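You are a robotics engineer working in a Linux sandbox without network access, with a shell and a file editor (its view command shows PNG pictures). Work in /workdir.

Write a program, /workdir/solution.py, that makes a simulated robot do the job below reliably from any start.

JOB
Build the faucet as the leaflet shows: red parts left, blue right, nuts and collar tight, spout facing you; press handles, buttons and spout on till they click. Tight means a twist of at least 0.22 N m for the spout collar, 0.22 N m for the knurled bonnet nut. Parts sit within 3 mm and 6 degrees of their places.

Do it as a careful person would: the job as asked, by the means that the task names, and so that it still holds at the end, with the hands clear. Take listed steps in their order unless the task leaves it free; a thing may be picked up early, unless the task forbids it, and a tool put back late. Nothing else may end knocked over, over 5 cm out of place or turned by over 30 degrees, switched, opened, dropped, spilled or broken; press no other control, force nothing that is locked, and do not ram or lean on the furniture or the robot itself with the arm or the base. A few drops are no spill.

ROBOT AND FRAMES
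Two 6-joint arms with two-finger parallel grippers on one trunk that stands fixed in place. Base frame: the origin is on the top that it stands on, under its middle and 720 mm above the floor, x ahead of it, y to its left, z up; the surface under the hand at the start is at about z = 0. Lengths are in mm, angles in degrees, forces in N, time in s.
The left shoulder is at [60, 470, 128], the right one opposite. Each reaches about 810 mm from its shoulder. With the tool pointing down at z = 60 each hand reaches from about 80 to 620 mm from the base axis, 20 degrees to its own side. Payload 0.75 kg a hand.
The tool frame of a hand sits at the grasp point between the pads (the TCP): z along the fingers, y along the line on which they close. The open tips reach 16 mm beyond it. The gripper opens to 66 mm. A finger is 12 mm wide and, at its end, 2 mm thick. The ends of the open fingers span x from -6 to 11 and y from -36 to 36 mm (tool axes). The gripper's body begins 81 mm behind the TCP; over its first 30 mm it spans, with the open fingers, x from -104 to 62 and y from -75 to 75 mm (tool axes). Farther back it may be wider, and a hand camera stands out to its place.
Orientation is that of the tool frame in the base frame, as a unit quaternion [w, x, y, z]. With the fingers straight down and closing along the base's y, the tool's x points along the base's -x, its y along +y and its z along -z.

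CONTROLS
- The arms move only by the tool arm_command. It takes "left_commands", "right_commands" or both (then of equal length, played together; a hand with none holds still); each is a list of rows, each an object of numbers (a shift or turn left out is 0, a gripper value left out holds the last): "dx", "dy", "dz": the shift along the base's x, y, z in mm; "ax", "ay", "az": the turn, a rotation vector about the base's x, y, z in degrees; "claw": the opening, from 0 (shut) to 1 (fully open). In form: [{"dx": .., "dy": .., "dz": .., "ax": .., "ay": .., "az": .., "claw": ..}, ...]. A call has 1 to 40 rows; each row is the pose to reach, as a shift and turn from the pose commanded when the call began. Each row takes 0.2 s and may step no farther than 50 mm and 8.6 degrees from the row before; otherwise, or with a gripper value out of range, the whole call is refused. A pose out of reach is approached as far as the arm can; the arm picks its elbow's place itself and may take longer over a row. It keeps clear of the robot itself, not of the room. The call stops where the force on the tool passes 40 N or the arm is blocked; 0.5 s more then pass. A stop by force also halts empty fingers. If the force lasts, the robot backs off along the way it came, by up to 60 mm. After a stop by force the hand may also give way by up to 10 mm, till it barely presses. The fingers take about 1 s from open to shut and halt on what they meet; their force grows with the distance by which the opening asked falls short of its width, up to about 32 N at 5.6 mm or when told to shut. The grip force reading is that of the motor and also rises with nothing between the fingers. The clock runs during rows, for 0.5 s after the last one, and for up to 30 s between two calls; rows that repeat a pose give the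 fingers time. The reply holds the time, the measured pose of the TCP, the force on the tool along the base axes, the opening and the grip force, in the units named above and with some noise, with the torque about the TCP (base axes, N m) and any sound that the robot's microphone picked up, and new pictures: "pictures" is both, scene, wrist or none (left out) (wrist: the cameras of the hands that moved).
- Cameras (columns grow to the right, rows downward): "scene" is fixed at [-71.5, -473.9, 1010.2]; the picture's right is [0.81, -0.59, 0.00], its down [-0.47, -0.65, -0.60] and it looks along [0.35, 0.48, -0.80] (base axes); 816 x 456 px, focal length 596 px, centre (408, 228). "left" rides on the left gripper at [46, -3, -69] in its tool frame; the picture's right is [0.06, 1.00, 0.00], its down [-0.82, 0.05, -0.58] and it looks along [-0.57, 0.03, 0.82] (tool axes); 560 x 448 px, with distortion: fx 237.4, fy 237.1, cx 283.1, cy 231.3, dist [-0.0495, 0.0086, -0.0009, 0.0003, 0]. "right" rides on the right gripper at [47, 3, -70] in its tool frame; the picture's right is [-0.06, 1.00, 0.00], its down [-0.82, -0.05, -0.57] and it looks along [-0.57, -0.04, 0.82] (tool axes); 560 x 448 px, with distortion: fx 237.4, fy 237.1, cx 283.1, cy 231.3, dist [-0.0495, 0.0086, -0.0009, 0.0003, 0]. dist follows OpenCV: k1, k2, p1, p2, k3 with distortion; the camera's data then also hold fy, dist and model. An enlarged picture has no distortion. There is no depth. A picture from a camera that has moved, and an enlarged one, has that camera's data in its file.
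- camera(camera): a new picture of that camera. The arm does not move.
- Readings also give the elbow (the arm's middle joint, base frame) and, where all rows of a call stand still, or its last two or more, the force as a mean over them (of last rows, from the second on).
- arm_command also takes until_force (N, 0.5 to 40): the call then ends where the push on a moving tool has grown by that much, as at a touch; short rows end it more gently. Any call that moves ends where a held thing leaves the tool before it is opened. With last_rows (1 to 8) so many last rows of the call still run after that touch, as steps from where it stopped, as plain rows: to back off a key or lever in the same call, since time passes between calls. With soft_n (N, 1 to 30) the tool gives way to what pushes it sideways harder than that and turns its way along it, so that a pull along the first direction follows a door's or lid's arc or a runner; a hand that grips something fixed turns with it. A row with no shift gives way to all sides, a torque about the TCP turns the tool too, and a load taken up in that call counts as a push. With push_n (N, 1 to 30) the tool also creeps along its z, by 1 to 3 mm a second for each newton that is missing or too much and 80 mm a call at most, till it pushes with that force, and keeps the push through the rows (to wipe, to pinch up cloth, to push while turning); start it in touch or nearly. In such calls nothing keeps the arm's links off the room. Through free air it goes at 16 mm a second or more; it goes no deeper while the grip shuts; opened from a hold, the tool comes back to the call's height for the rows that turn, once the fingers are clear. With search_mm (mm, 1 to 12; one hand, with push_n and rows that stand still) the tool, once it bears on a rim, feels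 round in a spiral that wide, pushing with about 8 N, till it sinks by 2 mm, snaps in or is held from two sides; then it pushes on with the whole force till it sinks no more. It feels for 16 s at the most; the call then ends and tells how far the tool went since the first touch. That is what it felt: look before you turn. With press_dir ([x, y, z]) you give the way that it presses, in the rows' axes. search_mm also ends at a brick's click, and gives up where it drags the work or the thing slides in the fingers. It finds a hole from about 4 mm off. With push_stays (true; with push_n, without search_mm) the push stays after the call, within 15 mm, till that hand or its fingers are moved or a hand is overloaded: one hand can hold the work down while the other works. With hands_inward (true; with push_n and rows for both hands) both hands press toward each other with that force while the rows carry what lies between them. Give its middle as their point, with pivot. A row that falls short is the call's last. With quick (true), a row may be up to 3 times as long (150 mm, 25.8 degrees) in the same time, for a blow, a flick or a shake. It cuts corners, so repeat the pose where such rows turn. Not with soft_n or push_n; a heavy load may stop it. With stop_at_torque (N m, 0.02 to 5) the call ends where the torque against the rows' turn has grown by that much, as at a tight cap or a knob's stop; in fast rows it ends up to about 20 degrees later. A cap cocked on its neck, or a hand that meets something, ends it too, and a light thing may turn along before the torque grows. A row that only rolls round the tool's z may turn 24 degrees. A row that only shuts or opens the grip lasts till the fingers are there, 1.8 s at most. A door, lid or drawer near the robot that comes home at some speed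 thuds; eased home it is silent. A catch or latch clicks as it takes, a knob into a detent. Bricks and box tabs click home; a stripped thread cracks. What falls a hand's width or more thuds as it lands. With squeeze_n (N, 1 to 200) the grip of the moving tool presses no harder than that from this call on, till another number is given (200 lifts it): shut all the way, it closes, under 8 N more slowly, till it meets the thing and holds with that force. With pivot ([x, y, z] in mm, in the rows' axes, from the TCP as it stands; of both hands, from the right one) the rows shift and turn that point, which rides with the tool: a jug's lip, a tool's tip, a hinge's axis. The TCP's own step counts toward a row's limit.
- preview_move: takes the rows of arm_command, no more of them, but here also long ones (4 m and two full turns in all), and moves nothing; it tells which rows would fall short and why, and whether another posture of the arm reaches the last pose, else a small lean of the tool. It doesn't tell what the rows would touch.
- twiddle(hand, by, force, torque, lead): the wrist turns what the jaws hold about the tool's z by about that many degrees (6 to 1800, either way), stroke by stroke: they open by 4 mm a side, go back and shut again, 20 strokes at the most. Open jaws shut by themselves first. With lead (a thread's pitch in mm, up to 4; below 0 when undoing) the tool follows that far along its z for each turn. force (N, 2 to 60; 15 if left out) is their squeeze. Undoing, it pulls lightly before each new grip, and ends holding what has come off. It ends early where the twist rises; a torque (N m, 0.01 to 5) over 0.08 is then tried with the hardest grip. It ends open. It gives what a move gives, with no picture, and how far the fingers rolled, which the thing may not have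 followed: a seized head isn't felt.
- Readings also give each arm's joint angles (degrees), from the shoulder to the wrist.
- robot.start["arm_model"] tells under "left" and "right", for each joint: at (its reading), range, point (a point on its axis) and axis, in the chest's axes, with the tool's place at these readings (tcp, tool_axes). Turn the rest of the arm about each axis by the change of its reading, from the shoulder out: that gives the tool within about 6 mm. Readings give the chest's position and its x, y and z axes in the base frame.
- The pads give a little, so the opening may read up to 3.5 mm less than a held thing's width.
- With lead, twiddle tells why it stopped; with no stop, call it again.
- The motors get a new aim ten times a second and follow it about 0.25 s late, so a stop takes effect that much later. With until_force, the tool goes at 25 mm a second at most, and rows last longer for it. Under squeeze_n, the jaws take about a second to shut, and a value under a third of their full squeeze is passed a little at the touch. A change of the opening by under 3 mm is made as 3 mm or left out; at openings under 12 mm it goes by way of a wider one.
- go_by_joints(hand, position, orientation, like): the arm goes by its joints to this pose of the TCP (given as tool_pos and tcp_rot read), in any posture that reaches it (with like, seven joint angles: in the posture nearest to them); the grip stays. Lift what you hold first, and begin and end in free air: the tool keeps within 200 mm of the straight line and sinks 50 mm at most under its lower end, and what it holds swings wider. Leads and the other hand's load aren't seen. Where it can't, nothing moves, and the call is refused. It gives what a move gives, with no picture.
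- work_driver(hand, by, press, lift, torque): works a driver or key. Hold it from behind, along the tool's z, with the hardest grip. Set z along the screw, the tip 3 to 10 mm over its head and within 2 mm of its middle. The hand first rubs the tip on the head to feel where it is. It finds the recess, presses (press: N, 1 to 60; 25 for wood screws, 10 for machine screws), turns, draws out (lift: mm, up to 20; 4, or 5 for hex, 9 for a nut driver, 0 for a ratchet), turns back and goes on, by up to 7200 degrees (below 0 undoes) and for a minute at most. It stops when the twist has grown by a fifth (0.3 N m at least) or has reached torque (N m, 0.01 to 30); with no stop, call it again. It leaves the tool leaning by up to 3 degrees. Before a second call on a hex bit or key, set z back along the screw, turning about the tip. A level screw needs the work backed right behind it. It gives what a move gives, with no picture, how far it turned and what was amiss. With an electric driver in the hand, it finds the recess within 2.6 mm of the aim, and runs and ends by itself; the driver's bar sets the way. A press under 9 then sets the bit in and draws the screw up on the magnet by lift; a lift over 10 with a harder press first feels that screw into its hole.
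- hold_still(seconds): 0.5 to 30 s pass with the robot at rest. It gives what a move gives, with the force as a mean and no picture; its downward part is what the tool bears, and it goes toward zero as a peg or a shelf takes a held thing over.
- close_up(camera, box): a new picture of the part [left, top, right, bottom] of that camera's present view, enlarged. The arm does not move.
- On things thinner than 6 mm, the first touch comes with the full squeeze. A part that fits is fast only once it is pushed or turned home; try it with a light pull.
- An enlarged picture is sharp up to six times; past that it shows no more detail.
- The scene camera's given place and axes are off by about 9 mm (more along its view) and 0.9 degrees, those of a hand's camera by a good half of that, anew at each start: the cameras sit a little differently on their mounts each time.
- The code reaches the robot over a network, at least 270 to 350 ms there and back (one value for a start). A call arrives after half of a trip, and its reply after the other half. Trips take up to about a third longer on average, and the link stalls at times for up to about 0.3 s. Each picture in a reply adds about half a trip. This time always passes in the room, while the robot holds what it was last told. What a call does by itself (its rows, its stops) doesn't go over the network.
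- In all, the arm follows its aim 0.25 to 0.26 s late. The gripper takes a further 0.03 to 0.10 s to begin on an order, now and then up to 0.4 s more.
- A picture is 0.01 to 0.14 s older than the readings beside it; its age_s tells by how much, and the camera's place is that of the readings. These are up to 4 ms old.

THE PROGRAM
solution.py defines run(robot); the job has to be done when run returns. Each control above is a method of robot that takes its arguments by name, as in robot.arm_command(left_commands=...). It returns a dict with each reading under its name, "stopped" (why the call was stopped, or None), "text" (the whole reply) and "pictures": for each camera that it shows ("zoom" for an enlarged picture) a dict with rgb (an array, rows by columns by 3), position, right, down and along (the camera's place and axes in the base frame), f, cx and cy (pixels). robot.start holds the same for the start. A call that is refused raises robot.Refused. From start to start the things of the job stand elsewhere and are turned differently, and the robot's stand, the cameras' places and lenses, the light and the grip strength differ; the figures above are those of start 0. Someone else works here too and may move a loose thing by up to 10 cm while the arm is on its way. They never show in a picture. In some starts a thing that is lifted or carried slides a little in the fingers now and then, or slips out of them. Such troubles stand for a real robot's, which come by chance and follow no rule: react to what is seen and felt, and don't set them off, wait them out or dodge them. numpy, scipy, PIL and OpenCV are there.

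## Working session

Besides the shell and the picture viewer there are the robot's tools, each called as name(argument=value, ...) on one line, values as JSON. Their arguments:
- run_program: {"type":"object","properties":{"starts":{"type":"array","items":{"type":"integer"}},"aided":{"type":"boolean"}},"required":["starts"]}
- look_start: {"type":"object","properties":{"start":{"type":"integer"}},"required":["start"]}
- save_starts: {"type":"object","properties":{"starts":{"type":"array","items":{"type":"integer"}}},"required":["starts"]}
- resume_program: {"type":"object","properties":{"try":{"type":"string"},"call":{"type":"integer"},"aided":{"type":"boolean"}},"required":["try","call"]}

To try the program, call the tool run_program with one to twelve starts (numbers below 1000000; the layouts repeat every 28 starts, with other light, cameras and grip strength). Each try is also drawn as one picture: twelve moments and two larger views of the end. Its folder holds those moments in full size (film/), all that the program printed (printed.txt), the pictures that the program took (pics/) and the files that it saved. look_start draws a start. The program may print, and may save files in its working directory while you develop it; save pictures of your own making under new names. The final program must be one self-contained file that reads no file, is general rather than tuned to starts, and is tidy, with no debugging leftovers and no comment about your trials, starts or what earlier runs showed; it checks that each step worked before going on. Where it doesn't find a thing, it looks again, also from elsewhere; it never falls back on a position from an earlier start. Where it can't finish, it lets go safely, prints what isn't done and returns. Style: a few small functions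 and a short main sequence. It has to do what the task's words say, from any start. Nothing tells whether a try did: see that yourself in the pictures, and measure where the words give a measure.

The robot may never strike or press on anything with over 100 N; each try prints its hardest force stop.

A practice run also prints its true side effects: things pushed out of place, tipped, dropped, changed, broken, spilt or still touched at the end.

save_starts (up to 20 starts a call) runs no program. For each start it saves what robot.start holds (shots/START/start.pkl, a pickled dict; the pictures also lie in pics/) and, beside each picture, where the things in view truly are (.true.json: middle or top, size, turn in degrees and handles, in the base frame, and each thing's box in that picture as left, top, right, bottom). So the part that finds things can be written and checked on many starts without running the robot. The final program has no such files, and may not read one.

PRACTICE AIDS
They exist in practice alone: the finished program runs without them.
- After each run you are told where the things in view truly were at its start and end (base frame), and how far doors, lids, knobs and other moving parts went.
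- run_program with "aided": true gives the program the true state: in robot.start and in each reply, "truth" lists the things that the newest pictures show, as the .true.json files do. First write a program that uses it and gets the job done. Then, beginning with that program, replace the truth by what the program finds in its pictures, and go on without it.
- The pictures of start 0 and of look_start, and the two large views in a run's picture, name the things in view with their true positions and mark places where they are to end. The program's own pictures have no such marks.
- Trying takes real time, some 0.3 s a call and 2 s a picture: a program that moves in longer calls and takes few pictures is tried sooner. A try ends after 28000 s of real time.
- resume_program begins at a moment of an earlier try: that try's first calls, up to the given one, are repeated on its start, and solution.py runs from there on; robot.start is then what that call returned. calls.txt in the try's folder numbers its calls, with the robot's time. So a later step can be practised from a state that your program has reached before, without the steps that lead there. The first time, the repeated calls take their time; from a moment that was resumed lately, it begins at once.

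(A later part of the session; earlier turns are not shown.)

View /workdir/out/s.jpg

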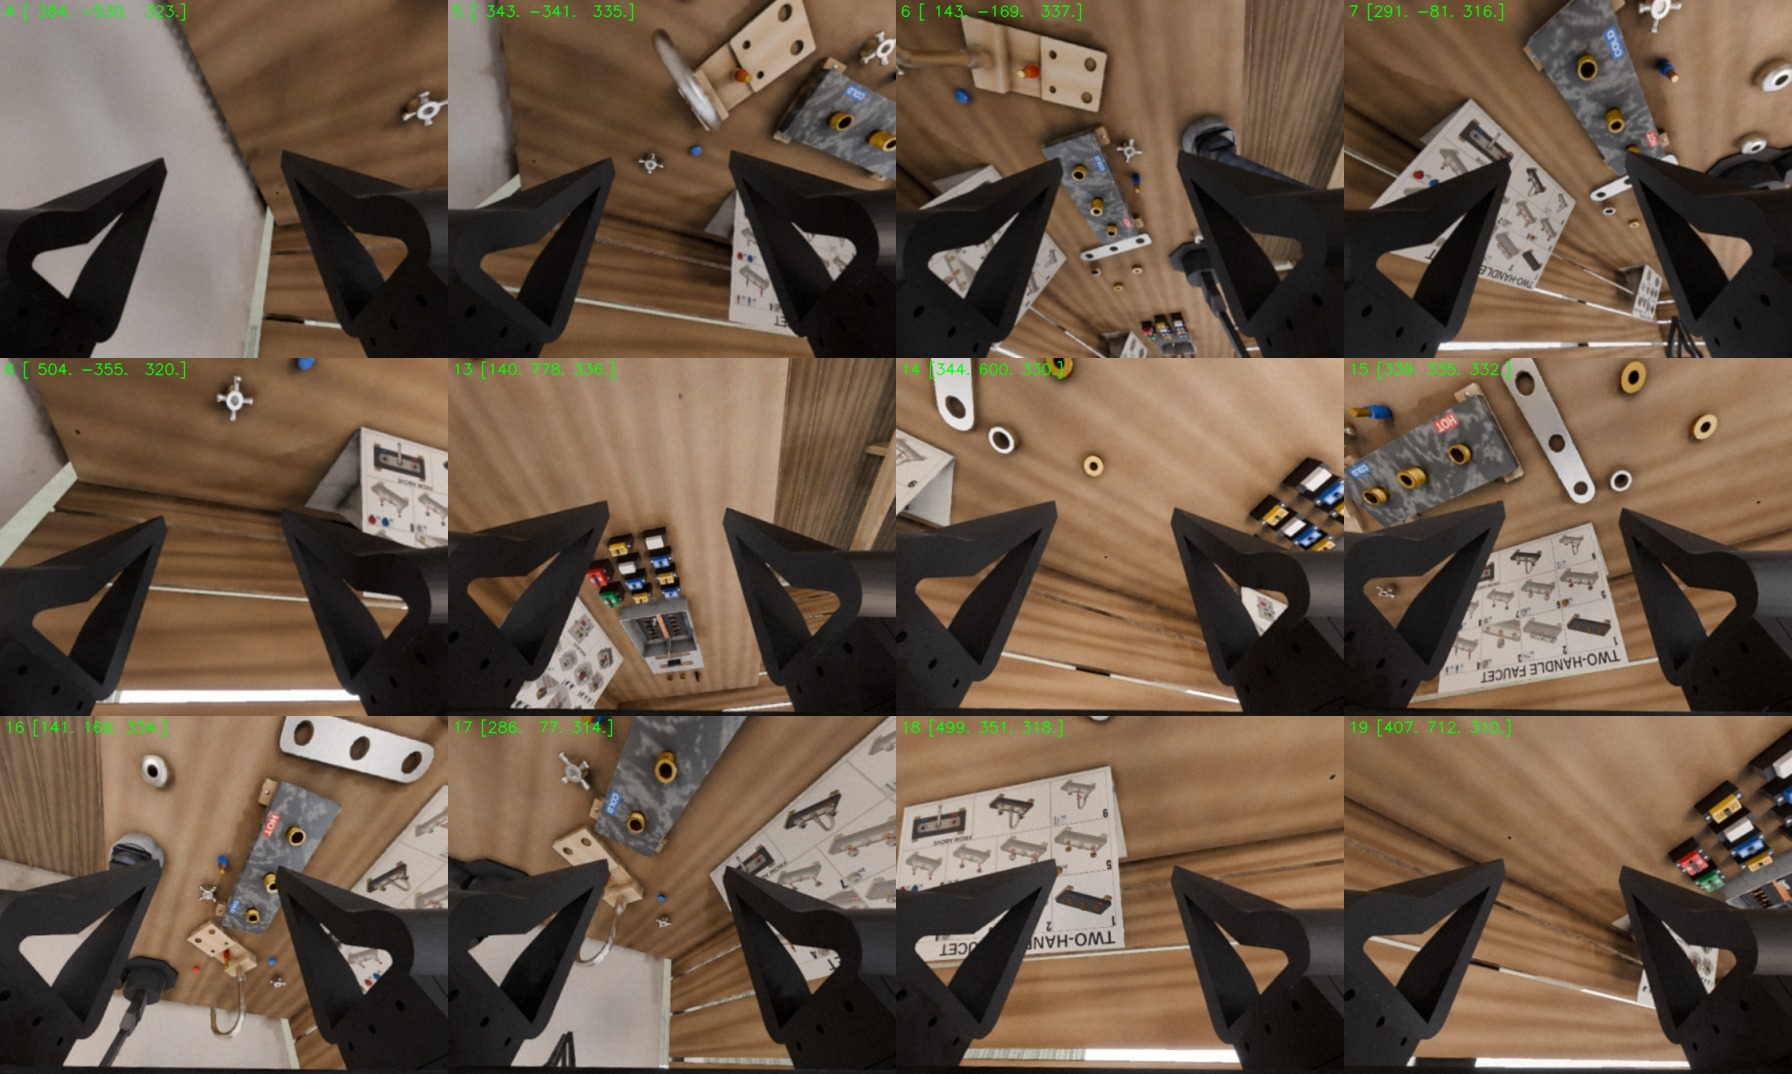

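```bash
cd /workdir; ls; ls dev dev/src runs; wc -l dev/src/*; cat dev/src/a_geo.py dev/src/b_view.py
```

```text
dev
out
pics
runs
shots
solution.py
start0
dev:
__pycache__
ba0.py
ba1.py
build.py
cal0.py
cal1.py
dims.py
dims2.py
ev.py
faucet.py
fing.py
fing2.py
fing3.py
harness.py
kin0.py
kin1.py
kin2.py
lib0.py
mont.py
off.py
play.py
prof.py
py
run_head.py
run_mech.py
sheet.py
slack.py
slack2.py
src
src_v1
stiff.py
stub.py
t1.py
tab.py

dev/src:
a_geo.py
b_view.py
c_parts.py
d_arm.py
e_world.py
f_calib.py
g_find.py
h_handle.py
i_build.py

runs:
003_start0
004_start0
005_start0
006_start0
007_start4
008_start4
009_start4
010_start0
011_start0
012_start0
013_start0
014_start0
015_start0
016_start0
017_start0
018_start0
019_start0
020_start0
021_start0
022_start0
023_start0
024_start0
025_start0
   88 dev/src/a_geo.py
  206 dev/src/b_view.py
  110 dev/src/c_parts.py
  211 dev/src/d_arm.py
   90 dev/src/e_world.py
   70 dev/src/f_calib.py
   31 dev/src/g_find.py
  165 dev/src/h_handle.py
   36 dev/src/i_build.py
 1007 total
"""Builds the two-handle faucet of the leaflet with both arms. Lengths are in mm, angles in degrees.

Each arm calibrates itself on pictures of the base slab. The hand cameras then find the parts, and
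every part is measured before it is gripped, again in the fingers, and once more where it was put.
"""
import itertools
from dataclasses import dataclass

import cv2
import numpy as np
from scipy.ndimage import gaussian_filter1d
from scipy.optimize import least_squares
from scipy.spatial import cKDTree
from scipy.spatial.transform import Rotation


class Trouble(Exception):
    """A step did not work."""


# ---------------------------------------------------------------- poses (4 x 4)

inv, norm = np.linalg.inv, np.linalg.norm


def pose(place=(0, 0, 0), turn=(0, 0, 0)):
    result = np.eye(4)
    result[:3, :3] = cv2.Rodrigues(np.radians(np.array(turn, float)))[0]
    result[:3, 3] = place
    return result


def about(axis, angle):
    return pose(turn=np.eye(3)['xyz'.index(axis)] * angle)


def raised(frame, height):
    return pose((0, 0, height)) @ frame


def carry(frame, points):
    return np.asarray(points, float) @ frame[:3, :3].T + frame[:3, 3]


def difference(goal, start):
    """The shift and the rotation vector, in base axes, that lead from one pose to another."""
    turn = Rotation.from_matrix(goal[:3, :3] @ start[:3, :3].T).as_rotvec(degrees=True)
    return np.r_[goal[:3, 3] - start[:3, 3], turn]


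def moved(frame, step):
    result = pose(turn=step[3:]) @ frame
    result[:3, 3] = frame[:3, 3] + step[:3]
    return result


def heading(vector):
    return np.degrees(np.arctan2(vector[1], vector[0]))


def tilt(frame):
    return np.degrees(np.arccos(np.clip(frame[2, 2], -1, 1)))


def wrap(angle, period=360):
    return (angle + period / 2) % period - period / 2


def grid(*axes):
    return np.stack(np.meshgrid(*axes, indexing='ij'), -1).reshape(-1, len(axes))


def box(low, high, step=8):
    """Points on the faces of a box."""
    points = grid(*(np.linspace(a, b, int((b - a) / step) + 2) for a, b in zip(low, high)))
    return points[((points == low) | (points == high)).any(1)]


def circle(radius, height, count=24):
    angle = np.arange(count) * 2 * np.pi / count
    return np.c_[radius * np.cos(angle), radius * np.sin(angle), np.full(count, height)]


def tube(radius, foot, top):
    """Points on a closed cylinder."""
    levels = [(radius, z) for z in np.linspace(foot, top, int((top - foot) / 8) + 2)]
    levels += [(r, top) for r in np.arange(2, radius, 8)]
    return np.vstack([circle(r, z, int(r * 0.8) + 4) for r, z in levels])


# ---------------------------------------------------------------- pictures and edge models

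# A tint weighs red, green and blue so that a clear edge makes a step of about one, higher inside.
# Polished parts mirror what is round them, so any change of colour counts as their edge.
ANY = np.zeros(3)
LIGHT = np.array([1, 1, 1]) / 120
YELLOW = np.array([1, 1, 0]) / 80
COOL = np.array([-1, 0, 1]) / 20
CHROME = np.array([0, 0, 1]) / 35
BRASS = np.array([0.5, 0.5, -1]) / 25
RED = np.array([1, -0.8, -0.2]) / 35
BLUE = np.array([-1, 0, 1]) / 45
UP = np.array([0, 0, 1.0])


def edges(points, tangents, tint, facing=UP):
    """Rows of point, tangent (inside on its left), tint and the side from which it can be seen."""
    return np.hstack([np.broadcast_to(a, np.shape(points)) for a in (points, tangents, tint, facing)])


def line(start, end, tint, count, facing=UP):
    start, end = np.array(start, float), np.array(end, float)
    points = start + np.outer(np.arange(count) + 0.5, end - start) / count
    return edges(points, (end - start) / norm(end - start), tint, facing)


def ring(radius, height, tint, x=0, y=0, count=36):
    points = circle(radius, height, count)
    return edges(points + (x, y, 0), np.cross(UP, points) / radius, tint)


def frame_of(x, y, half_x, half_y, tint, step):
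    """The four sides of a level rectangle."""
    corners = np.array([(1, -1), (1, 1), (-1, 1), (-1, -1), (1, -1)]) * (half_x, half_y) + (x, y)
    return np.vstack([line((*a, 0), (*b, 0), tint, int(norm(b - a) / step))
                      for a, b in zip(corners, corners[1:])])


def unit(vectors):
    return vectors / (norm(vectors, axis=-1, keepdims=True) + 1e-9)


class Lathe:
    """The edge model of a turned part, from the corners (radius, height) of its section, counterclockwise."""

    def __init__(self, *corners, grooves=(), upto=np.inf):
        self.corners, self.grooves, self.upto = np.array(corners, float), grooves, upto
        self.solid = np.zeros((320, 120), np.uint8)
        cv2.fillPoly(self.solid, [np.round(self.corners * 4).astype(np.int32) + (0, 2)], 1)
        self.solid = cv2.erode(self.solid, np.ones((3, 3)))

    def __call__(self, eye):
        sides = np.roll(self.corners, -1, 0) - self.corners
        normals = unit(sides[:, ::-1] * (1, -1))
        rows = [ring(radius, height, ANY) for radius, height in self.grooves]
        for (radius, height), side, before, after in zip(self.corners, sides, np.roll(normals, 1, 0), normals):
            rim = ring(radius + 1e-3, height, ANY, count=int(14 + 2 * radius))
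            sight = np.c_[unit(rim[:, :2]) @ eye[:2] - radius, eye[2] - rim[:, 2]]
            first, second = sight @ before > 0, sight @ after > 0
            rows.append(rim[(radius > 0) & ((first != second) | first & (before @ after < 0.8))])
            reach = radius - after[1] * (eye[2] - height) / max(after[0], 1e-6)
            for sign in (1, -1) if after[0] > 0 and abs(reach) < 0.9 * norm(eye[:2]) and norm(side) > 2 else ():
                turn = about('z', heading(eye) + sign * np.degrees(np.arccos(reach / norm(eye[:2]))))
                ends = carry(turn, [(radius, 0, height), (radius + side[0], 0, height + side[1])])
                rows.append(line(*ends, ANY, int(norm(side) / 2.5) + 1))
        rows = np.vstack(rows) * (np.arange(12) < 9)
        return rows[~self.hides(rows[:, :3], eye) & (rows[:, 2] < self.upto)]

    def hides(self, points, eye):
        probes = points[:, None] + unit(eye - points)[:, None] * np.arange(1, 70, 1.5)[:, None]
        cells = np.stack([norm(probes[..., :2], axis=2), probes[..., 2]], -1) * 4 + (0, 2)
        return sample(self.solid, cells).any(1)


def pipe(axis, radius, eye):
    """The outline of a bent tube from points along its middle."""
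    tangents = unit(np.gradient(axis, axis=0))
    across = unit(np.cross(tangents, eye - axis))
    return np.vstack([edges(axis + side * across, tangents, ANY, 0) for side in (radius, -radius)])


def placed(model, frame):
    """An edge model moved to a pose."""
    def rows_from(eye):
        rows = model(carry(inv(frame), eye))
        turn = frame[:3, :3].T
        return np.hstack([carry(frame, rows[:, :3]), rows[:, 3:6] @ turn, rows[:, 6:9], rows[:, 9:] @ turn])
    return rows_from


class View:
    """A picture without distortion, with the pose of its camera and what the fingers leave free."""

    def __init__(self, picture, eye):
        self.eye = eye
        self.focus = np.array([picture['f'], picture.get('fy', picture['f'])])
        self.centre = np.array([picture['cx'], picture['cy']]) - 0.5
        rgb = np.ascontiguousarray(picture['rgb'])
        if 'dist' in picture:
            matrix = np.r_[np.c_[np.diag(self.focus), self.centre], [[0, 0, 1]]]
            rgb = cv2.undistort(rgb, matrix, np.array(picture['dist'], float))
        self.rgb = rgb.astype(np.float32)
        self.free = np.ones(rgb.shape[:2], np.uint8)
        self.grain = min(np.sqrt(picture['f'] / 237), 2)

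    def project(self, points):
        local = (points - self.eye[:3, 3]) @ self.eye[:3, :3]
        return local[..., :2] / np.maximum(local[..., 2:], 3) * self.focus + self.centre

    def cast(self, pixels, height):
        rays = np.c_[(pixels - self.centre) / self.focus, np.ones(len(pixels))] @ self.eye[:3, :3].T
        return self.eye[:3, 3] + rays * (height - self.eye[2, 3]) / np.minimum(rays[:, 2:], -0.05)

    def cover(self, points):
        cv2.fillPoly(self.free, [self.project(points).astype(np.int32)], 0)

    def trace(self, model, frame):
        """The edges of a model that face the camera, their pixels and their outward normals."""
        rows = model(carry(inv(frame), self.eye[:3, 3]))
        sight = carry(inv(frame), self.eye[:3, 3]) - rows[:, :3]
        rows = rows[(sight * rows[:, 9:]).sum(1) >= 0]
        pixels = self.project(carry(frame, rows[:, :3]))
        along = self.project(carry(frame, rows[:, :3] + 0.1 * rows[:, 3:6])) - pixels
        normals = along[:, ::-1] * (-1, 1) / (norm(along, axis=1, keepdims=True) + 1e-9)
        return rows, pixels, normals


def sample(image, pixels):
    pixels = np.clip(pixels, -9, 9999).astype(np.float32)
    return cv2.remap(image, pixels[..., 0], pixels[..., 1], cv2.INTER_LINEAR)


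def contrast(steps, tints):
    """How well some steps of colour suit the tints of their edges."""
    return (steps * tints).sum(-1) + ~tints.any(-1) * norm(steps, axis=-1) / 45


def seek(view, model, frame, spread, rounds=5, count=1500):
    """The pose near frame, within a spread along and about its own axes, with the best contrast."""
    random = np.random.default_rng(0)
    mean, cover = np.zeros(6), np.diag(np.square(spread) + 1e-6)
    for _ in range(rounds):
        rows, pixels, normals = view.trace(model, frame @ pose(mean[:3], mean[3:]))
        steps = random.multivariate_normal(mean, cover, count)
        turns = Rotation.from_rotvec(steps[:, 3:], degrees=True).as_matrix()
        spots = view.project(carry(frame, rows[:, :3] @ turns.transpose(0, 2, 1) + steps[:, None, :3]))
        gap = np.clip(np.median(spots.std(0)) / 5, 1.5, 5 * view.grain)
        rgb = cv2.GaussianBlur(view.rgb, (0, 0), gap / 2)
        inner, outer = spots - gap * normals, spots + gap * normals
        values = contrast(sample(rgb, inner) - sample(rgb, outer), rows[:, 6:9])
        seen = sample(view.free, inner) * sample(view.free, outer)
        order = np.argsort(-(np.clip(values, -1, 1) * seen).sum(1))
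        best = steps[order[:count // 100]]
        mean, cover = best[:3].mean(0), 0.5 * np.cov(best.T) + 0.12 * cover
    return frame @ pose(best[0, :3], best[0, 3:])


def find_edges(view, rows, pixels, normals, reach):
    """How far along its normal each edge lies in the picture, whether it is clear, and in view."""
    offsets = np.arange(-reach - 3, reach + 3.1, 0.5)
    spots = pixels[:, None] + normals[:, None] * offsets[:, None] * view.grain
    values = sum(sample(view.rgb, spots + normals[:, None, ::-1] * (-aside, aside) * view.grain) for aside in (-1, 0, 1))
    slope = contrast(-gaussian_filter1d(values / 3, 2, axis=1, order=1), rows[:, None, 6:9])
    free = sample(view.free, spots).astype(np.float32)
    free = cv2.erode(free, np.ones((1, 9), np.uint8))
    peak = 6 + np.argmax((slope * free * (1 - 0.5 * (offsets / reach) ** 2))[:, 6:-6], 1)
    left, top, right = (slope[np.arange(len(peak)), peak + i] for i in (-1, 0, 1))
    fraction = np.clip((left - right) / np.minimum(left - 2 * top + right, -1e-9) / 2, -1, 1)
    seen = free[:, len(offsets) // 2] > 0
    return offsets[peak] + fraction / 2, seen & (top > 0.04) & (top >= np.maximum(left, right)), seen


class Fit:
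    """A model's pose fitted to the edges in a view, starting within a spread of a guess."""

    def __init__(self, view, model, guess, spread, reaches=(10, 6, 4, 3, 2)):
        prior, step = np.diag(1 / np.square(spread)), np.zeros(6)
        self.pose, self.share, self.count, self.weight = guess, 0, 0, prior
        for reach in reaches:
            rows, pixels, normals = view.trace(model, self.pose)
            offsets, clear, seen = find_edges(view, rows, pixels, normals, reach)
            if clear.sum() < 8:
                self.share = self.count = 0
                return
            nudged = [self.pose @ pose(d[:3], d[3:]) for d in np.eye(6) * 0.01]
            slopes = np.array([((view.project(carry(f, rows[:, :3])) - pixels) * normals).sum(1)
                               for f in nudged]).T * 100 / view.grain
            change = np.zeros(6)
            for scale in np.array([1, 0.5, 0.3, 0.25, 0.25]) * reach:
                trust = clear / (1 + ((offsets - slopes @ change) / scale) ** 2) / 1.5
                self.weight = slopes.T * trust @ slopes
                change = np.linalg.solve(self.weight + prior, slopes.T * trust @ offsets - prior @ step)
            step += change
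            self.pose = self.pose @ pose(change[:3], change[3:])
        self.count = (clear & (abs(offsets - slopes @ change) < 1)).sum()
        self.share = self.count / max(seen.sum(), len(rows) / 3)


def locate(view, model, guess, spread, rounds=5):
    """The best of some fits within a spread of a guess."""
    found = seek(view, model, guess, spread, rounds)
    starts = (guess, (3, 2, 2)), (found, (4, 3, 2)), (found, (10, 6, 4, 3, 2))
    return max((Fit(view, model, start, np.add(spread, 0.01), reaches) for start, reaches in starts),
               key=lambda fit: fit.count)
```

```bash
cd /workdir; cat dev/src/c_parts.py dev/src/d_arm.py
```

```text
# ---------------------------------------------------------------- the things

SLAB_HEIGHT, SIDE = 50, 100
SLAB_EDGES = np.vstack([
    frame_of(-46, SIDE, 8.35, 20.35, RED, 3), frame_of(-46, -SIDE, 8.35, 20.35, BLUE, 3),
    ring(10.8, 27, -YELLOW, y=SIDE), ring(8.85, 40, -YELLOW), ring(10.8, 27, -YELLOW, y=-SIDE)])
SLAB_RIM = frame_of(0, 0, 59.5, 169.2, COOL, 9)
SLAB_RIM[:, 9:] = np.cross(UP, SLAB_RIM[:, 3:6])
SLAB_CLOUD = np.vstack([box((-60, -170, -SLAB_HEIGHT), (60, 170, 0)), tube(15, 0, 40)]
                       + [box((-88, y - 22, -SLAB_HEIGHT), (88, y + 22, -18)) for y in (-140, 140)]
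                       + [tube(15, 0, 27) + (0, y, 0) for y in (-SIDE, SIDE)])


def slab_edges(eye):
    return np.vstack([SLAB_EDGES, SLAB_RIM])


def plate_edges(eye):
    """The plate's x axis points to its square end."""
    round_end = ring(27.4, 12, CHROME, x=-107)[10:27]
    corners = ring(11.4, 12, CHROME, x=123, y=16, count=16)[1:4], ring(11.4, 12, CHROME, x=123, y=-16, count=16)[13:]
    sides = [line((-105 * s, -27.4 * s, 12), (105 * s, -27.4 * s, 12), CHROME, 24) for s in (1, -1)]
    holes = [ring(15.7, 12, -CHROME, x=x, count=24) for x in (-SIDE, 0, SIDE)]
    return np.vstack([round_end, *corners, *sides, *holes, line((134.4, -15, 12), (134.4, 15, 12), CHROME, 6)])


COLLAR_EDGES = Lathe((14.7, 0), (20.5, 0), (20.5, 28), (14.7, 28))
NUT_EDGES = Lathe((14.5, 0), (18.6, 0), (18.4, 19), (8.9, 19), (8.9, 14.6), (14.5, 14.6))
DOME_EDGES = Lathe((19, 0), (24.8, 0), (24.4, 20), (23.5, 24.5), (21.3, 28.5), (17.7, 31), (12, 32), (9.2, 32),
                   (9.2, 27.5), (15, 25), (19, 18))
CARTRIDGE_EDGES = Lathe((0, 0), (9.2, 0), (10.2, 1), (10.2, 25.8), (8.45, 25.8), (8.45, 39.4), (5.85, 39.4),
                        (5.85, 64.5), (4.75, 66), (0, 66), grooves=((10.2, 5), (10.2, 19)))
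BUTTON_EDGES = Lathe((0, 0), (6, 0), (6, 7.4), (10.55, 7.4), (10.55, 15.8), (7, 17.5), (0, 18.5))
HUB_EDGES = Lathe((0, 0), (12.6, 0), (12, 34), (6.5, 34), (6.5, 26), (0, 26))


def handle_edges(eye):
    rows = np.vstack([pipe(carry(about('z', angle), grid(x, [0], [26])), radius, eye) for angle in (0, 90, 180, 270)
                      for x, radius in (((14, 16, 18, 20), 4.2), ((23.5, 25, 26.5), 5.9))])
    return np.vstack([HUB_EDGES(eye), rows[~HUB_EDGES.hides(rows[:, :3], eye)]])


def spout_axis(step):
    """The middle line of the spout, from the top of its sleeve to its outlet, which lies toward x."""
    arc, riser = np.arange(0, np.pi + 0.15, step / 55), np.arange(78, 154, step)
    x, z = np.r_[0 * riser, 55 - 55 * np.cos(arc)], np.r_[riser, 154.5 + 55 * np.sin(arc)]
    return np.c_[x, 0 * x, z]


SLEEVE_EDGES = Lathe((0, 29.5), (13.8, 29.5), (13.8, 69.5), (9, 79), (0, 79), upto=74)
OUTLET_EDGES = placed(Lathe((0, 0), (10.5, 0), (10.5, 16.5), (8.9, 16.5), (8.9, 30), (0, 30), upto=17), pose((110, 0, 126)))


def spout_edges(eye):
    return np.vstack([SLEEVE_EDGES(eye), OUTLET_EDGES(eye), pipe(spout_axis(4), 8.9, eye)])


@dataclass(eq=False)
class Kind:
    name: str
    cloud: np.ndarray
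    edges: object = None
    width: float = 0        # what the opening reads when it is held
    grip: float = 0         # height at which the middle of the pads goes
    offset: float = 3.5     # of its axis along the tool's x
    spins: tuple = (0,)     # turns of the hand about its axis that suit it
    period: int = 15        # the least turn about its axis that makes no difference

    @property
    def height(self):
        return self.cloud[:, 2].max()

    @property
    def round(self):
        return self.period < 90


def cartridge(name):
    return Kind(name, np.vstack([tube(10, 0, 39), tube(6, 39, 66)]), CARTRIDGE_EDGES, 10.5, 52)


def button(name):
    return Kind(name, np.vstack([tube(6, 0, 7), tube(10.5, 7, 18.5)]), BUTTON_EDGES, 19.3, 18)


PLATE = Kind('deck plate', box((-135, -28, 0), (135, 28, 12)), plate_edges, 55.2, 11, spins=(0, 180), period=360)
COLLAR = Kind('collar', tube(21, 0, 28), COLLAR_EDGES, 40.3, 16, 0)
NUT = Kind('nut', tube(19, 0, 19), NUT_EDGES, 36.3, 13, 0)
DOME = Kind('dome', tube(24.5, 0, 32), DOME_EDGES, 48.1, 12)
HANDLE = Kind('handle', np.vstack([tube(12.5, 0, 34), box((-29, -5, 21), (29, 5, 31)), box((-5, -29, 21), (5, 29, 31))]),
              handle_edges, 26.3, 30, 4, (45,), 90)
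RED_CARTRIDGE, BLUE_CARTRIDGE = cartridge('red cartridge'), cartridge('blue cartridge')
RED_BUTTON, BLUE_BUTTON = button('red button'), button('blue button')
SPOUT = Kind('spout', np.vstack([tube(8, 0, 29), tube(14, 29, 72), tube(10.5, 126, 143) + (110, 0, 0)]
                                + [spout_axis(7) + 9 * d for d in np.r_[np.eye(3), -np.eye(3)]]),
             spout_edges, 17, 150, period=360)
BLOCK = Kind('block', np.vstack([box((-110, -50, 0), (110, 50, 12)), box((-110, -50, 12), (-10, 50, 30)),
                                 box((55, -35, 12), (105, 35, 39))]))
LEAFLET = Kind('leaflet', np.array([(x, y, 265 - 2.75 * abs(x - 96)) for x, y in
                                    grid(np.arange(0, 193, 3), np.arange(-210, 211, 10))]))


class Thing:
    def __init__(self, kind, frame):
        self.kind, self.pose, self.fitted = kind, frame, False

    def cloud(self):
        return carry(self.pose, self.kind.cloud)


# ---------------------------------------------------------------- the arms

DOWN = about('y', 180)
UPPER_ARM, FOREARM, WRIST = np.array([60.0, 0, 300]), 300, 200
LOWEST, HIGHEST = np.array([-170, -98, 35, -165, 8, -168]), np.array([170, 66, 172, 165, 121, 168])
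FULL_OPENING, TIP = 66, 16
FINGER_OUTLINE = np.array([(-2, -0.5, 17), (10, -0.5, 17), (10, 2, 17), (12.5, 14, -4), (15, 23, -21), (18, 37, -32),
                           (16, 42, -40), (9, 42, -48), (-8, 58, -61), (-28, 58, -66), (-28, 5, -66)])
FINGER = np.vstack([grid(np.linspace(-2 - 26 * t, 10 + 18 * t, 3 + int(4 * t)),
                         np.linspace(0, 3 + 30 * min(1.5 * t, 1), 2 + int(3 * t)), [TIP - 80 * t])
                    for t in np.linspace(0, 1, 11)])
HAND = np.vstack([box((-36, -76, -112), (32, 76, -80), 14), box((-105, -26, -142), (-30, 26, -98), 14),
                  box((40, -12, -95), (66, 12, -58), 12), box((-32, -32, -230), (32, 32, -112), 22)])
ELBOW = grid((-30, 80), (-35, 35), (240, 325))
# How far off the readings may be: joint zeros, droop under gravity, camera mount, shoulder place.
ERROR_SPREAD = np.r_[1, 1, 1, 2.5, 2.5, 2.5, 0.01, 0.3, 0.3, 0.3, 0.3, 0.01, 6, 6, 6, 0.5, 0.5, 0.5, 1.5, 1.5, 1]


def forward(joints):
    """The tool's pose from the shoulder."""
    forearm = about('z', joints[0]) @ about('y', joints[1] + joints[2])
    tool = forearm @ about('z', joints[3]) @ about('y', joints[4]) @ about('z', joints[5])
    tool[:3, 3] = elbow(joints) + FOREARM * forearm[:3, 2] + WRIST * tool[:3, 2]
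    return tool


def elbow(joints):
    return carry(about('z', joints[0]) @ about('y', joints[1]), UPPER_ARM)


def backward(tool):
    """The joint angles, elbow up, for a pose from the shoulder."""
    wrist = tool[:3, 3] - WRIST * tool[:3, 2]
    span, upper = norm(wrist), norm(UPPER_ARM)
    lean, up, down = np.degrees(np.arccos(np.clip(
        [wrist[2] / span, (upper ** 2 + span ** 2 - FOREARM ** 2) / (2 * upper * span),
         (FOREARM ** 2 + span ** 2 - upper ** 2) / (2 * FOREARM * span)], -1, 1)))
    shoulder = lean - up - heading(UPPER_ARM[::-2])
    rest = about('y', -lean - down) @ about('z', -heading(wrist)) @ tool
    return np.array([heading(wrist), shoulder, lean + down - shoulder, heading(rest[:2, 2]), tilt(rest),
                     heading(rest[2, :2] * (-1, 1))])


def droop(joints):
    q = np.radians(joints)
    pitch = q[1] + q[2]
    return np.sin([0, q[1], pitch, q[3], pitch + q[4], 0])


def play(joints):
    """How far each joint trails its command by friction, which at the shoulder grows with the reach."""
    return np.array([0.08, 0.15 + norm(forward(joints)[:2, 3]) / 680, 0.42, 0.15, 0.15, 0.12])


def finger_edges(opening):
    strokes = (((11.6, 13.5, -4), (10.7, 1.6, 9.3), 14), ((8.4, 0, TIP), (0.5, 0, TIP), 6),
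               ((-2.55, 0.27, 13), (-17.5, 4.3, -30), 20))
    rows = []
    for (start, end, count), side in itertools.product(strokes, (1, -1)):
        ends = (np.array([start, end]) + (0, opening / 2, 0)) * (1, side, 1)
        rows.append(line(*ends[::side], -LIGHT, count, facing=0))
    return np.vstack(rows)


class Link:
    """The robot's controls, keeping the newest readings and counting the clicks heard."""

    def __init__(self, robot):
        self.robot, self.readings, self.clicks = robot, robot.start, 0

    def __call__(self, control, **arguments):
        try:
            reply = getattr(self.robot, control)(**arguments)
        except self.robot.Refused as refusal:
            raise Trouble(f'{control} was refused: {refusal}') from None
        if 'left_tool_pos' in reply:
            self.readings = reply
        self.clicks += 'snap' in str(reply.get('heard'))
        return reply


class Arm:
    """One arm with its camera. Poses are true ones, as far as the calibration in `error` knows."""

    def __init__(self, link, side):
        self.link, self.side, self.sign = link, side, 1 if side == 'left' else -1
        self.shoulder = np.add(link.readings['arm_model'][side]['point'][1], link.readings['chest position'])
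        self.error = np.zeros(len(ERROR_SPREAD))
        self.sightings = []
        self.slack = np.zeros(6)
        self.load = self.hold = self.grip = None
        self.lens = {key: link.readings['pictures'][side][key] for key in ('f', 'cx', 'cy')}

    def reading(self, name):
        return np.array(self.link.readings[f'{self.side}_{name}'])

    def joints(self):
        """The joint angles as read, sharpened by the finer reading of the tool's place."""
        angles = np.delete(self.reading('joint angles'), 2)
        angles[[0, 3, 5]] *= -self.sign
        tool = forward(angles)
        tool[:3, 3] = self.reading('tool_pos') - self.shoulder
        return angles + wrap(backward(tool) - angles)

    def tool(self, joints=None, error=None):
        joints = self.joints() if joints is None else joints
        error = self.error if error is None else error
        return pose(self.shoulder + error[18:]) @ forward(joints + error[:6] + error[6:12] * droop(joints))

    def mount(self, error=None):
        error = self.error if error is None else error
        usual = pose((47, -3 * self.sign, -70), (-1.05 * self.sign, -35.1, -3.35 * self.sign))
        return moved(usual @ about('z', 90), error[12:18])

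    def joints_for(self, tool):
        joints = backward(pose(-self.shoulder - self.error[18:]) @ tool)
        return joints - self.error[:6] - self.error[6:12] * droop(joints)

    def reaches(self, tool):
        joints = self.joints_for(tool)
        return (joints > LOWEST).all() and (joints < HIGHEST).all()

    def load_pose(self):
        return self.tool() @ self.hold

    def opening(self):
        return float(self.reading('grip_width'))

    def body(self, tool, opening):
        """Points on the fingers, the hand, the forearm and the elbow."""
        finger, joints = FINGER + (0, opening / 2, 0), self.joints_for(tool)
        upper = pose(self.shoulder) @ about('z', joints[0]) @ about('y', joints[1])
        forearm = np.linspace(carry(upper, UPPER_ARM), carry(tool, (0, 0, -WRIST)), 12)[2:] - (0, 0, 35)
        return np.vstack([carry(tool, np.vstack([finger, finger * (1, -1, 1), HAND])), forearm, carry(upper, ELBOW)])

    def send(self, steps, opening=None, **options):
        rows = [dict(zip(('dx', 'dy', 'dz', 'ax', 'ay', 'az'), map(float, step))) for step in steps]
        if opening is not None:
            for row in rows:
                row['claw'] = min(opening / FULL_OPENING, 1.0)
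        return self.link('arm_command', **{f'{self.side}_commands': rows}, **options)

    def steer(self, stops, opening=None, **options):
        """Goes through joint angles, a row each, leading every joint by the play that its friction makes."""
        start, slack, lag, rows = self.joints(), self.slack, play(stops[-1]), []
        for before, joints in zip([start, *stops], stops):
            way = np.sign(joints - before)
            slack = np.where(abs(joints - before) > 0.04, way * np.maximum(lag, way * slack), slack)
            rows.append(difference(forward(joints + slack - self.slack), forward(start)))
        reply = self.send(rows, opening, **options)
        wound = np.clip(slack + stops[-1] - self.joints(), -lag - 0.6, lag + 0.6)
        self.slack = np.where(abs(self.joints() - start) < 0.12, wound, np.clip(slack, -lag, lag))
        return reply

    def slide(self, goal, pace=10, **options):
        """Goes straight to the goal."""
        start = forward(self.joints())
        step = difference(forward(self.joints_for(goal)), start)
        shares = np.linspace(0, 1, int(max(norm(step[:3]) / pace, norm(step[3:]) / 5)) + 2)[1:]
        return self.steer([backward(moved(start, share * step)) for share in shares], **options)

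    def follow(self, route, pace, opening=None):
        """Goes through a list of joint angles."""
        stops = [self.joints()]
        for goal in route:
            for count in itertools.count(1):
                leg = np.linspace(stops[-1], goal, count + 1)
                tools = [forward(joints) for joints in leg]
                steps = np.array([difference(b, a) for a, b in zip(tools, tools[1:])])
                if norm(steps[:, :3], axis=1).max() < pace and norm(steps[:, 3:], axis=1).max() < 6.2:
                    break
            stops.extend(leg[1:] if abs(goal - leg[0]).max() > 0.01 else [])
        for first in range(1, len(stops), 26):
            reply = self.steer(stops[first:first + 26], opening)
            if reply['stopped']:
                raise Trouble(f'the {self.side} arm was stopped: {reply["stopped"]}')

    def settle(self, start, goal, tolerance=1.3):
        """Comes to the goal from about the start in equal steps of every joint, so that none of them sticks."""
        joints = self.joints_for(goal)
        lead = self.joints_for(start) - joints
        lead[[0, 3, 5]] = np.where(lead[[0, 3, 5]] < -0.3, -1, 1) * (1.3, 2.0, 1.8)
        for _ in range(3):
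            for rest in (1, 0.5, 0):
                self.follow([joints + rest * lead], 20 if rest == 1 else 4)
            if norm((inv(goal) @ self.tool())[:2, 3]) < tolerance:
                break

    def set_opening(self, opening, **options):
        return self.send([np.zeros(6)], opening, **options)

    def view(self, picture, masked=True):
        view = View(picture, self.tool() @ self.mount())
        for side in (1, -1) if masked else ():
            view.cover(carry(self.tool(), (FINGER_OUTLINE + (0, self.opening() / 2, 0)) * (1, side, 1)))
        view.free[-20:] &= 'dist' not in picture
        return view

    def picture(self):
        return self.send([np.zeros(6)], pictures='wrist')['pictures'][self.side]

    def zoom(self, points, margin=14):
        """An enlarged view of the place where some points are."""
        local = carry(inv(self.tool() @ self.mount()), points)
        pixels = local[:, :2] / np.maximum(local[:, 2:], 3) * self.lens['f'] + (self.lens['cx'], self.lens['cy'])
        half = np.clip((np.ptp(pixels, axis=0) / 2 + margin).dot(np.diag([1, 1.25])).max(), 48, 270) * np.array([1, 0.8])
        middle = np.clip((pixels.min(0) + pixels.max(0)) / 2, half, (560, 448) - half)
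        part = [int(v) for v in np.r_[middle - half, middle + half]]
        return self.view(self.link('close_up', camera=self.side, box=part)['pictures']['zoom'])
```

```bash
cd /workdir; cat dev/src/e_world.py dev/src/f_calib.py dev/src/g_find.py
```

```text
# ---------------------------------------------------------------- the workplace and ways through it

POST = np.vstack([tube(52, 0, 110)] + [tube(32, z, z + 40) - (0.25 * (z - 110), 0, 0) for z in range(110, 600, 40)])
ARM_BASE = np.vstack([tube(102, 0, 20), tube(58, 20, 80), tube(48, 80, 170)])
WALL = grid(np.arange(-100, 760, 12), [0], np.arange(0, 620, 12))
FENCE = grid([745], np.arange(-1000, 900, 12), np.arange(0, 620, 12))
UNKNOWN = grid(np.arange(120, 760, 12), np.arange(-800, 760, 12), [268])


class World:
    """The arms, the slab's pose and the things that have been found."""

    def __init__(self, robot):
        link = Link(robot)
        self.arms = [Arm(link, 'left'), Arm(link, 'right')]
        self.slab = None
        self.things = []
        self.wall = -585

    def obstacles(self, without=()):
        clouds = [POST, FENCE, WALL + (0, self.wall, 0)] + [ARM_BASE + arm.shoulder * (1, 1, 0) for arm in self.arms]
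        clouds += [thing.cloud() for thing in self.things if thing not in without]
        clouds.append(carry(self.slab, SLAB_CLOUD) if self.things else UNKNOWN)
        return cKDTree(np.vstack(clouds))


def clearance(obstacles, points, most=40):
    return min(obstacles.query(points, distance_upper_bound=most)[0].min(), most)


def overhead(arm, tool, height):
    """Joint angles that lift the tool to a height, drawn toward the shoulder as far as it has to be."""
    tool = raised(tool, max(height - tool[2, 3], 0))
    inward = (arm.shoulder - tool[:3, 3]) * (1, 1, 0)
    options = np.array([arm.joints_for(pose(share * inward) @ tool) for share in np.arange(0, 0.6, 0.02)])
    allowed = np.clip(options, LOWEST, HIGHEST)
    return allowed[np.argmin(norm(options - allowed, axis=1) + 0.1 * np.arange(len(options)))]


def fly(world, arm, goal, opening=None):
    """Takes the hand to a pose over the lowest way that is clear."""
    obstacles, start = world.obstacles([arm.load]), arm.tool()
    load = carry(arm.hold, arm.load.kind.cloud) if arm.load else np.zeros((0, 3))

    def room(tool):
        points = np.vstack([arm.body(tool, max(arm.opening(), opening or 0)), carry(tool, load)])
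        return min(clearance(obstacles, points), points[:, 2].min())

    ends, choices = np.array([room(start), room(goal)]), []
    for height in (0, 130, 180, 240, 300, 350, 400, 460)[int(norm(difference(goal, start)[:2]) > 60):]:
        route = [arm.joints(), overhead(arm, start, height), overhead(arm, goal, height), arm.joints_for(goal)]
        tools = [arm.tool(joints) for a, b in zip(route, route[1:])
                 for joints in np.linspace(a, b, int(abs(b - a).max() / 3) + 2)]
        away = np.array([[norm(tool[:3, 3] - end[:3, 3]) for end in (start, goal)] for tool in tools])
        needed = np.minimum((ends + away / 4).min(1), 30)
        choices.append((min(room(tool) - need for tool, need in zip(tools, needed)), route))
        if choices[-1][0] > -4:
            break
    arm.follow(max(choices, key=lambda choice: choice[0])[1][1:], 28 if arm.load else 32, opening)
    if norm(arm.tool()[:3, 3] - goal[:3, 3]) > 14:
        arm.slide(goal)


def park(world, arm):
    home = pose(arm.shoulder * (1, 1, 0) + (280, -20 * arm.sign, 350)) @ DOWN
    fly(world, arm, home)


def travel(world, arm, goal, opening=None):
    for other in world.arms:
        if other is not arm and other.sign * other.tool()[1, 3] < 380:
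            park(world, other)
    fly(world, arm, goal, opening)


def viewpoint(world, arm, target, distance, out=0, aside=0, roll=0):
    """A free pose from which the camera has the target above the fingers, near the leans asked for."""
    bearing, obstacles = about('z', heading(target - arm.shoulder)), world.obstacles()
    sight = arm.mount()[:3, 3], np.array([-0.17, 0, 0.985])
    changes = grid(np.arange(-20, 71, 10), (0, -15, 15), (0, -30, 30, -60, 60, -90, 90), (1, 1.2, 1.45, 1.75, 2.1, 2.5))
    for more, side, turn, scale in changes[np.argsort(abs(changes - (0, 0, 0, 1)) @ (1, 1, 0.3, 70))]:
        tool = bearing @ about('y', -out - more + 10) @ about('x', aside + side) @ DOWN @ about('z', roll + turn)
        tool[:3, 3] = target - carry(tool, sight[0] + sight[1] * distance * scale)
        if arm.reaches(tool) and (world.things or tool[2, 3] > 300):
            points = arm.body(tool, FULL_OPENING)
            if clearance(obstacles, points) > 28 and points[:, 2].min() > 30:
                return tool
    raise Trouble(f'no place to look from at {np.round(target)}')


# ---------------------------------------------------------------- calibration

def note_sighting(arm, view, fit, joints, floor):
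    """Keeps the pose in the camera of the slab, or of the fingers if no joint angles are given."""
    spread = inv(fit.weight + 1e-3 * np.eye(6)) + np.diag(np.square(floor))
    arm.sightings.append((joints, inv(view.eye) @ fit.pose, np.linalg.cholesky(inv(spread)).T))


def calibrate(world):
    """Fits both arms' errors and the slab's place to all sightings."""
    def misses(values):
        slab = pose((*values[:2], SLAB_HEIGHT), (0, 0, values[2]))
        result = [(values[:3] - (290, 0, 0)) / (50, 500, 5)]
        for arm, error in zip(world.arms, values[3:].reshape(2, -1)):
            result.append(error / ERROR_SPREAD)
            for joints, seen, weight in arm.sightings:
                found = arm.mount(error) @ seen
                if joints is not None:
                    found = inv(slab) @ arm.tool(joints, error) @ found
                result.append(weight @ difference(found, pose()))
        return np.concatenate(result)

    start = np.r_[(290, 0) if world.slab is None else world.slab[:2, 3], 0, world.arms[0].error, world.arms[1].error]
    values = least_squares(misses, start, loss='soft_l1', f_scale=2, x_scale='jac', max_nfev=8).x
    world.slab = pose((*values[:2], SLAB_HEIGHT), (0, 0, values[2]))
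    for arm, error in zip(world.arms, values[3:].reshape(2, -1)):
        arm.error = error


def sight_fingers(arm, picture):
    view, rows = arm.view(picture, masked=False), finger_edges(arm.opening())
    guess = seek(view, lambda eye: rows, arm.tool(), (6, 6, 8, 0, 0, 0))
    fit = Fit(view, lambda eye: rows, guess, (6, 6, 6, 0.4, 0.4, 0.4))
    if fit.share > 0.5:
        note_sighting(arm, view, fit, None, (0.5, 0.3, 0.5, 0.5, 0.5, 0.5))
        arm.error[12:15] = (inv(fit.pose) @ view.eye)[:3, 3] - arm.mount(0 * arm.error)[:3, 3]
    return fit.share > 0.5


def sight_slab(world, arm, picture):
    view = arm.view(picture)
    known = sum(joints is not None for joints, _, _ in arm.sightings)
    guess = world.slab if known else spot_slab(view)
    scale = 1 if known < 3 else 0.3
    guess = seek(view, slab_edges, guess, np.array([12, 12, 12, 3, 3, 2.5]) * scale, rounds=7)
    fit = Fit(view, slab_edges, guess, (20, 20, 20, 5, 5, 5))
    good = fit.share > 0.5 and fit.count > 70
    if good:
        note_sighting(arm, view, fit, arm.joints(), (0.2, 0.2, 0.2, 0.04, 0.04, 0.04))
        calibrate(world)
    return good


def study_slab(world, arm, looks):
    """Takes sightings of the slab: each look is a place along it, a distance, two leans and a roll."""
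    for along, distance, out, aside, roll in looks:
        target = np.array([290, 60 * arm.sign - 60 + along, SLAB_HEIGHT]) if world.slab is None \
            else carry(world.slab, (-10, along * arm.sign, 0))
        travel(world, arm, viewpoint(world, arm, target, distance, out, aside * arm.sign, roll * arm.sign))
        picture = arm.picture()
        if sum(joints is None for joints, _, _ in arm.sightings) < 2:
            sight_fingers(arm, picture)
        sight_slab(world, arm, picture)


HIGH_LOOKS = ((0, 370, 10, 0, -45), (0, 370, 10, -15, 40), (30, 370, 20, 15, -110), (0, 370, 25, 0, 110))
LOW_LOOKS = ((50, 200, 10, 0, -40), (0, 220, 10, 20, 60), (0, 200, 20, -20, -130), (-50, 200, 10, 0, 10),
             (50, 220, -10, 0, 130))


# ---------------------------------------------------------------- finding things

def ramp(values, zero, one):
    return np.clip((values - zero) / (one - zero), 0, 1)


def colours(view):
    """How far each pixel is grey, red and blue, judged against the wood of the table."""
    log = np.log(cv2.GaussianBlur(view.rgb, (0, 0), 0.7) + 8)
    warm, pink = log[..., 0] - log[..., 2], log[..., 0] - log[..., 1]
    wood = (warm > 0.3) & (warm < 0.9) & (view.free > 0)
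    warm = warm - (np.median(warm[wood]) if wood.any() else 0.55)
    pink = pink - 0.42 * (warm + 0.55)
    return {'grey': ramp(warm, -0.2, -0.35) * ramp(warm, -1.0, -0.8), 'red': ramp(pink, 0.1, 0.25),
            'blue': ramp(warm, -0.8, -1.05)}


def spot_slab(view):
    maps = colours(view)
    x, y = np.arange(150, 430, 4.0), np.arange(-560, 400, 4.0)
    pixels = view.project(grid(x, y, [SLAB_HEIGHT])).reshape(len(x), len(y), 2)
    free = sample(view.free, pixels)
    flat = {name: sample(values.astype(np.float32), pixels) * free for name, values in maps.items()}
    score = cv2.blur(flat['grey'], (85, 30))
    for name, side in (('red', SIDE), ('blue', -SIDE)):
        label = cv2.dilate(cv2.blur(flat[name], (8, 3)), np.ones((5, 7)))
        score = score + np.roll(cv2.GaussianBlur(label, (0, 0), 2), (11, -side // 4), (0, 1))
    row, column = np.unravel_index(score.argmax(), score.shape)
    return pose((x[row], y[column], SLAB_HEIGHT))
```

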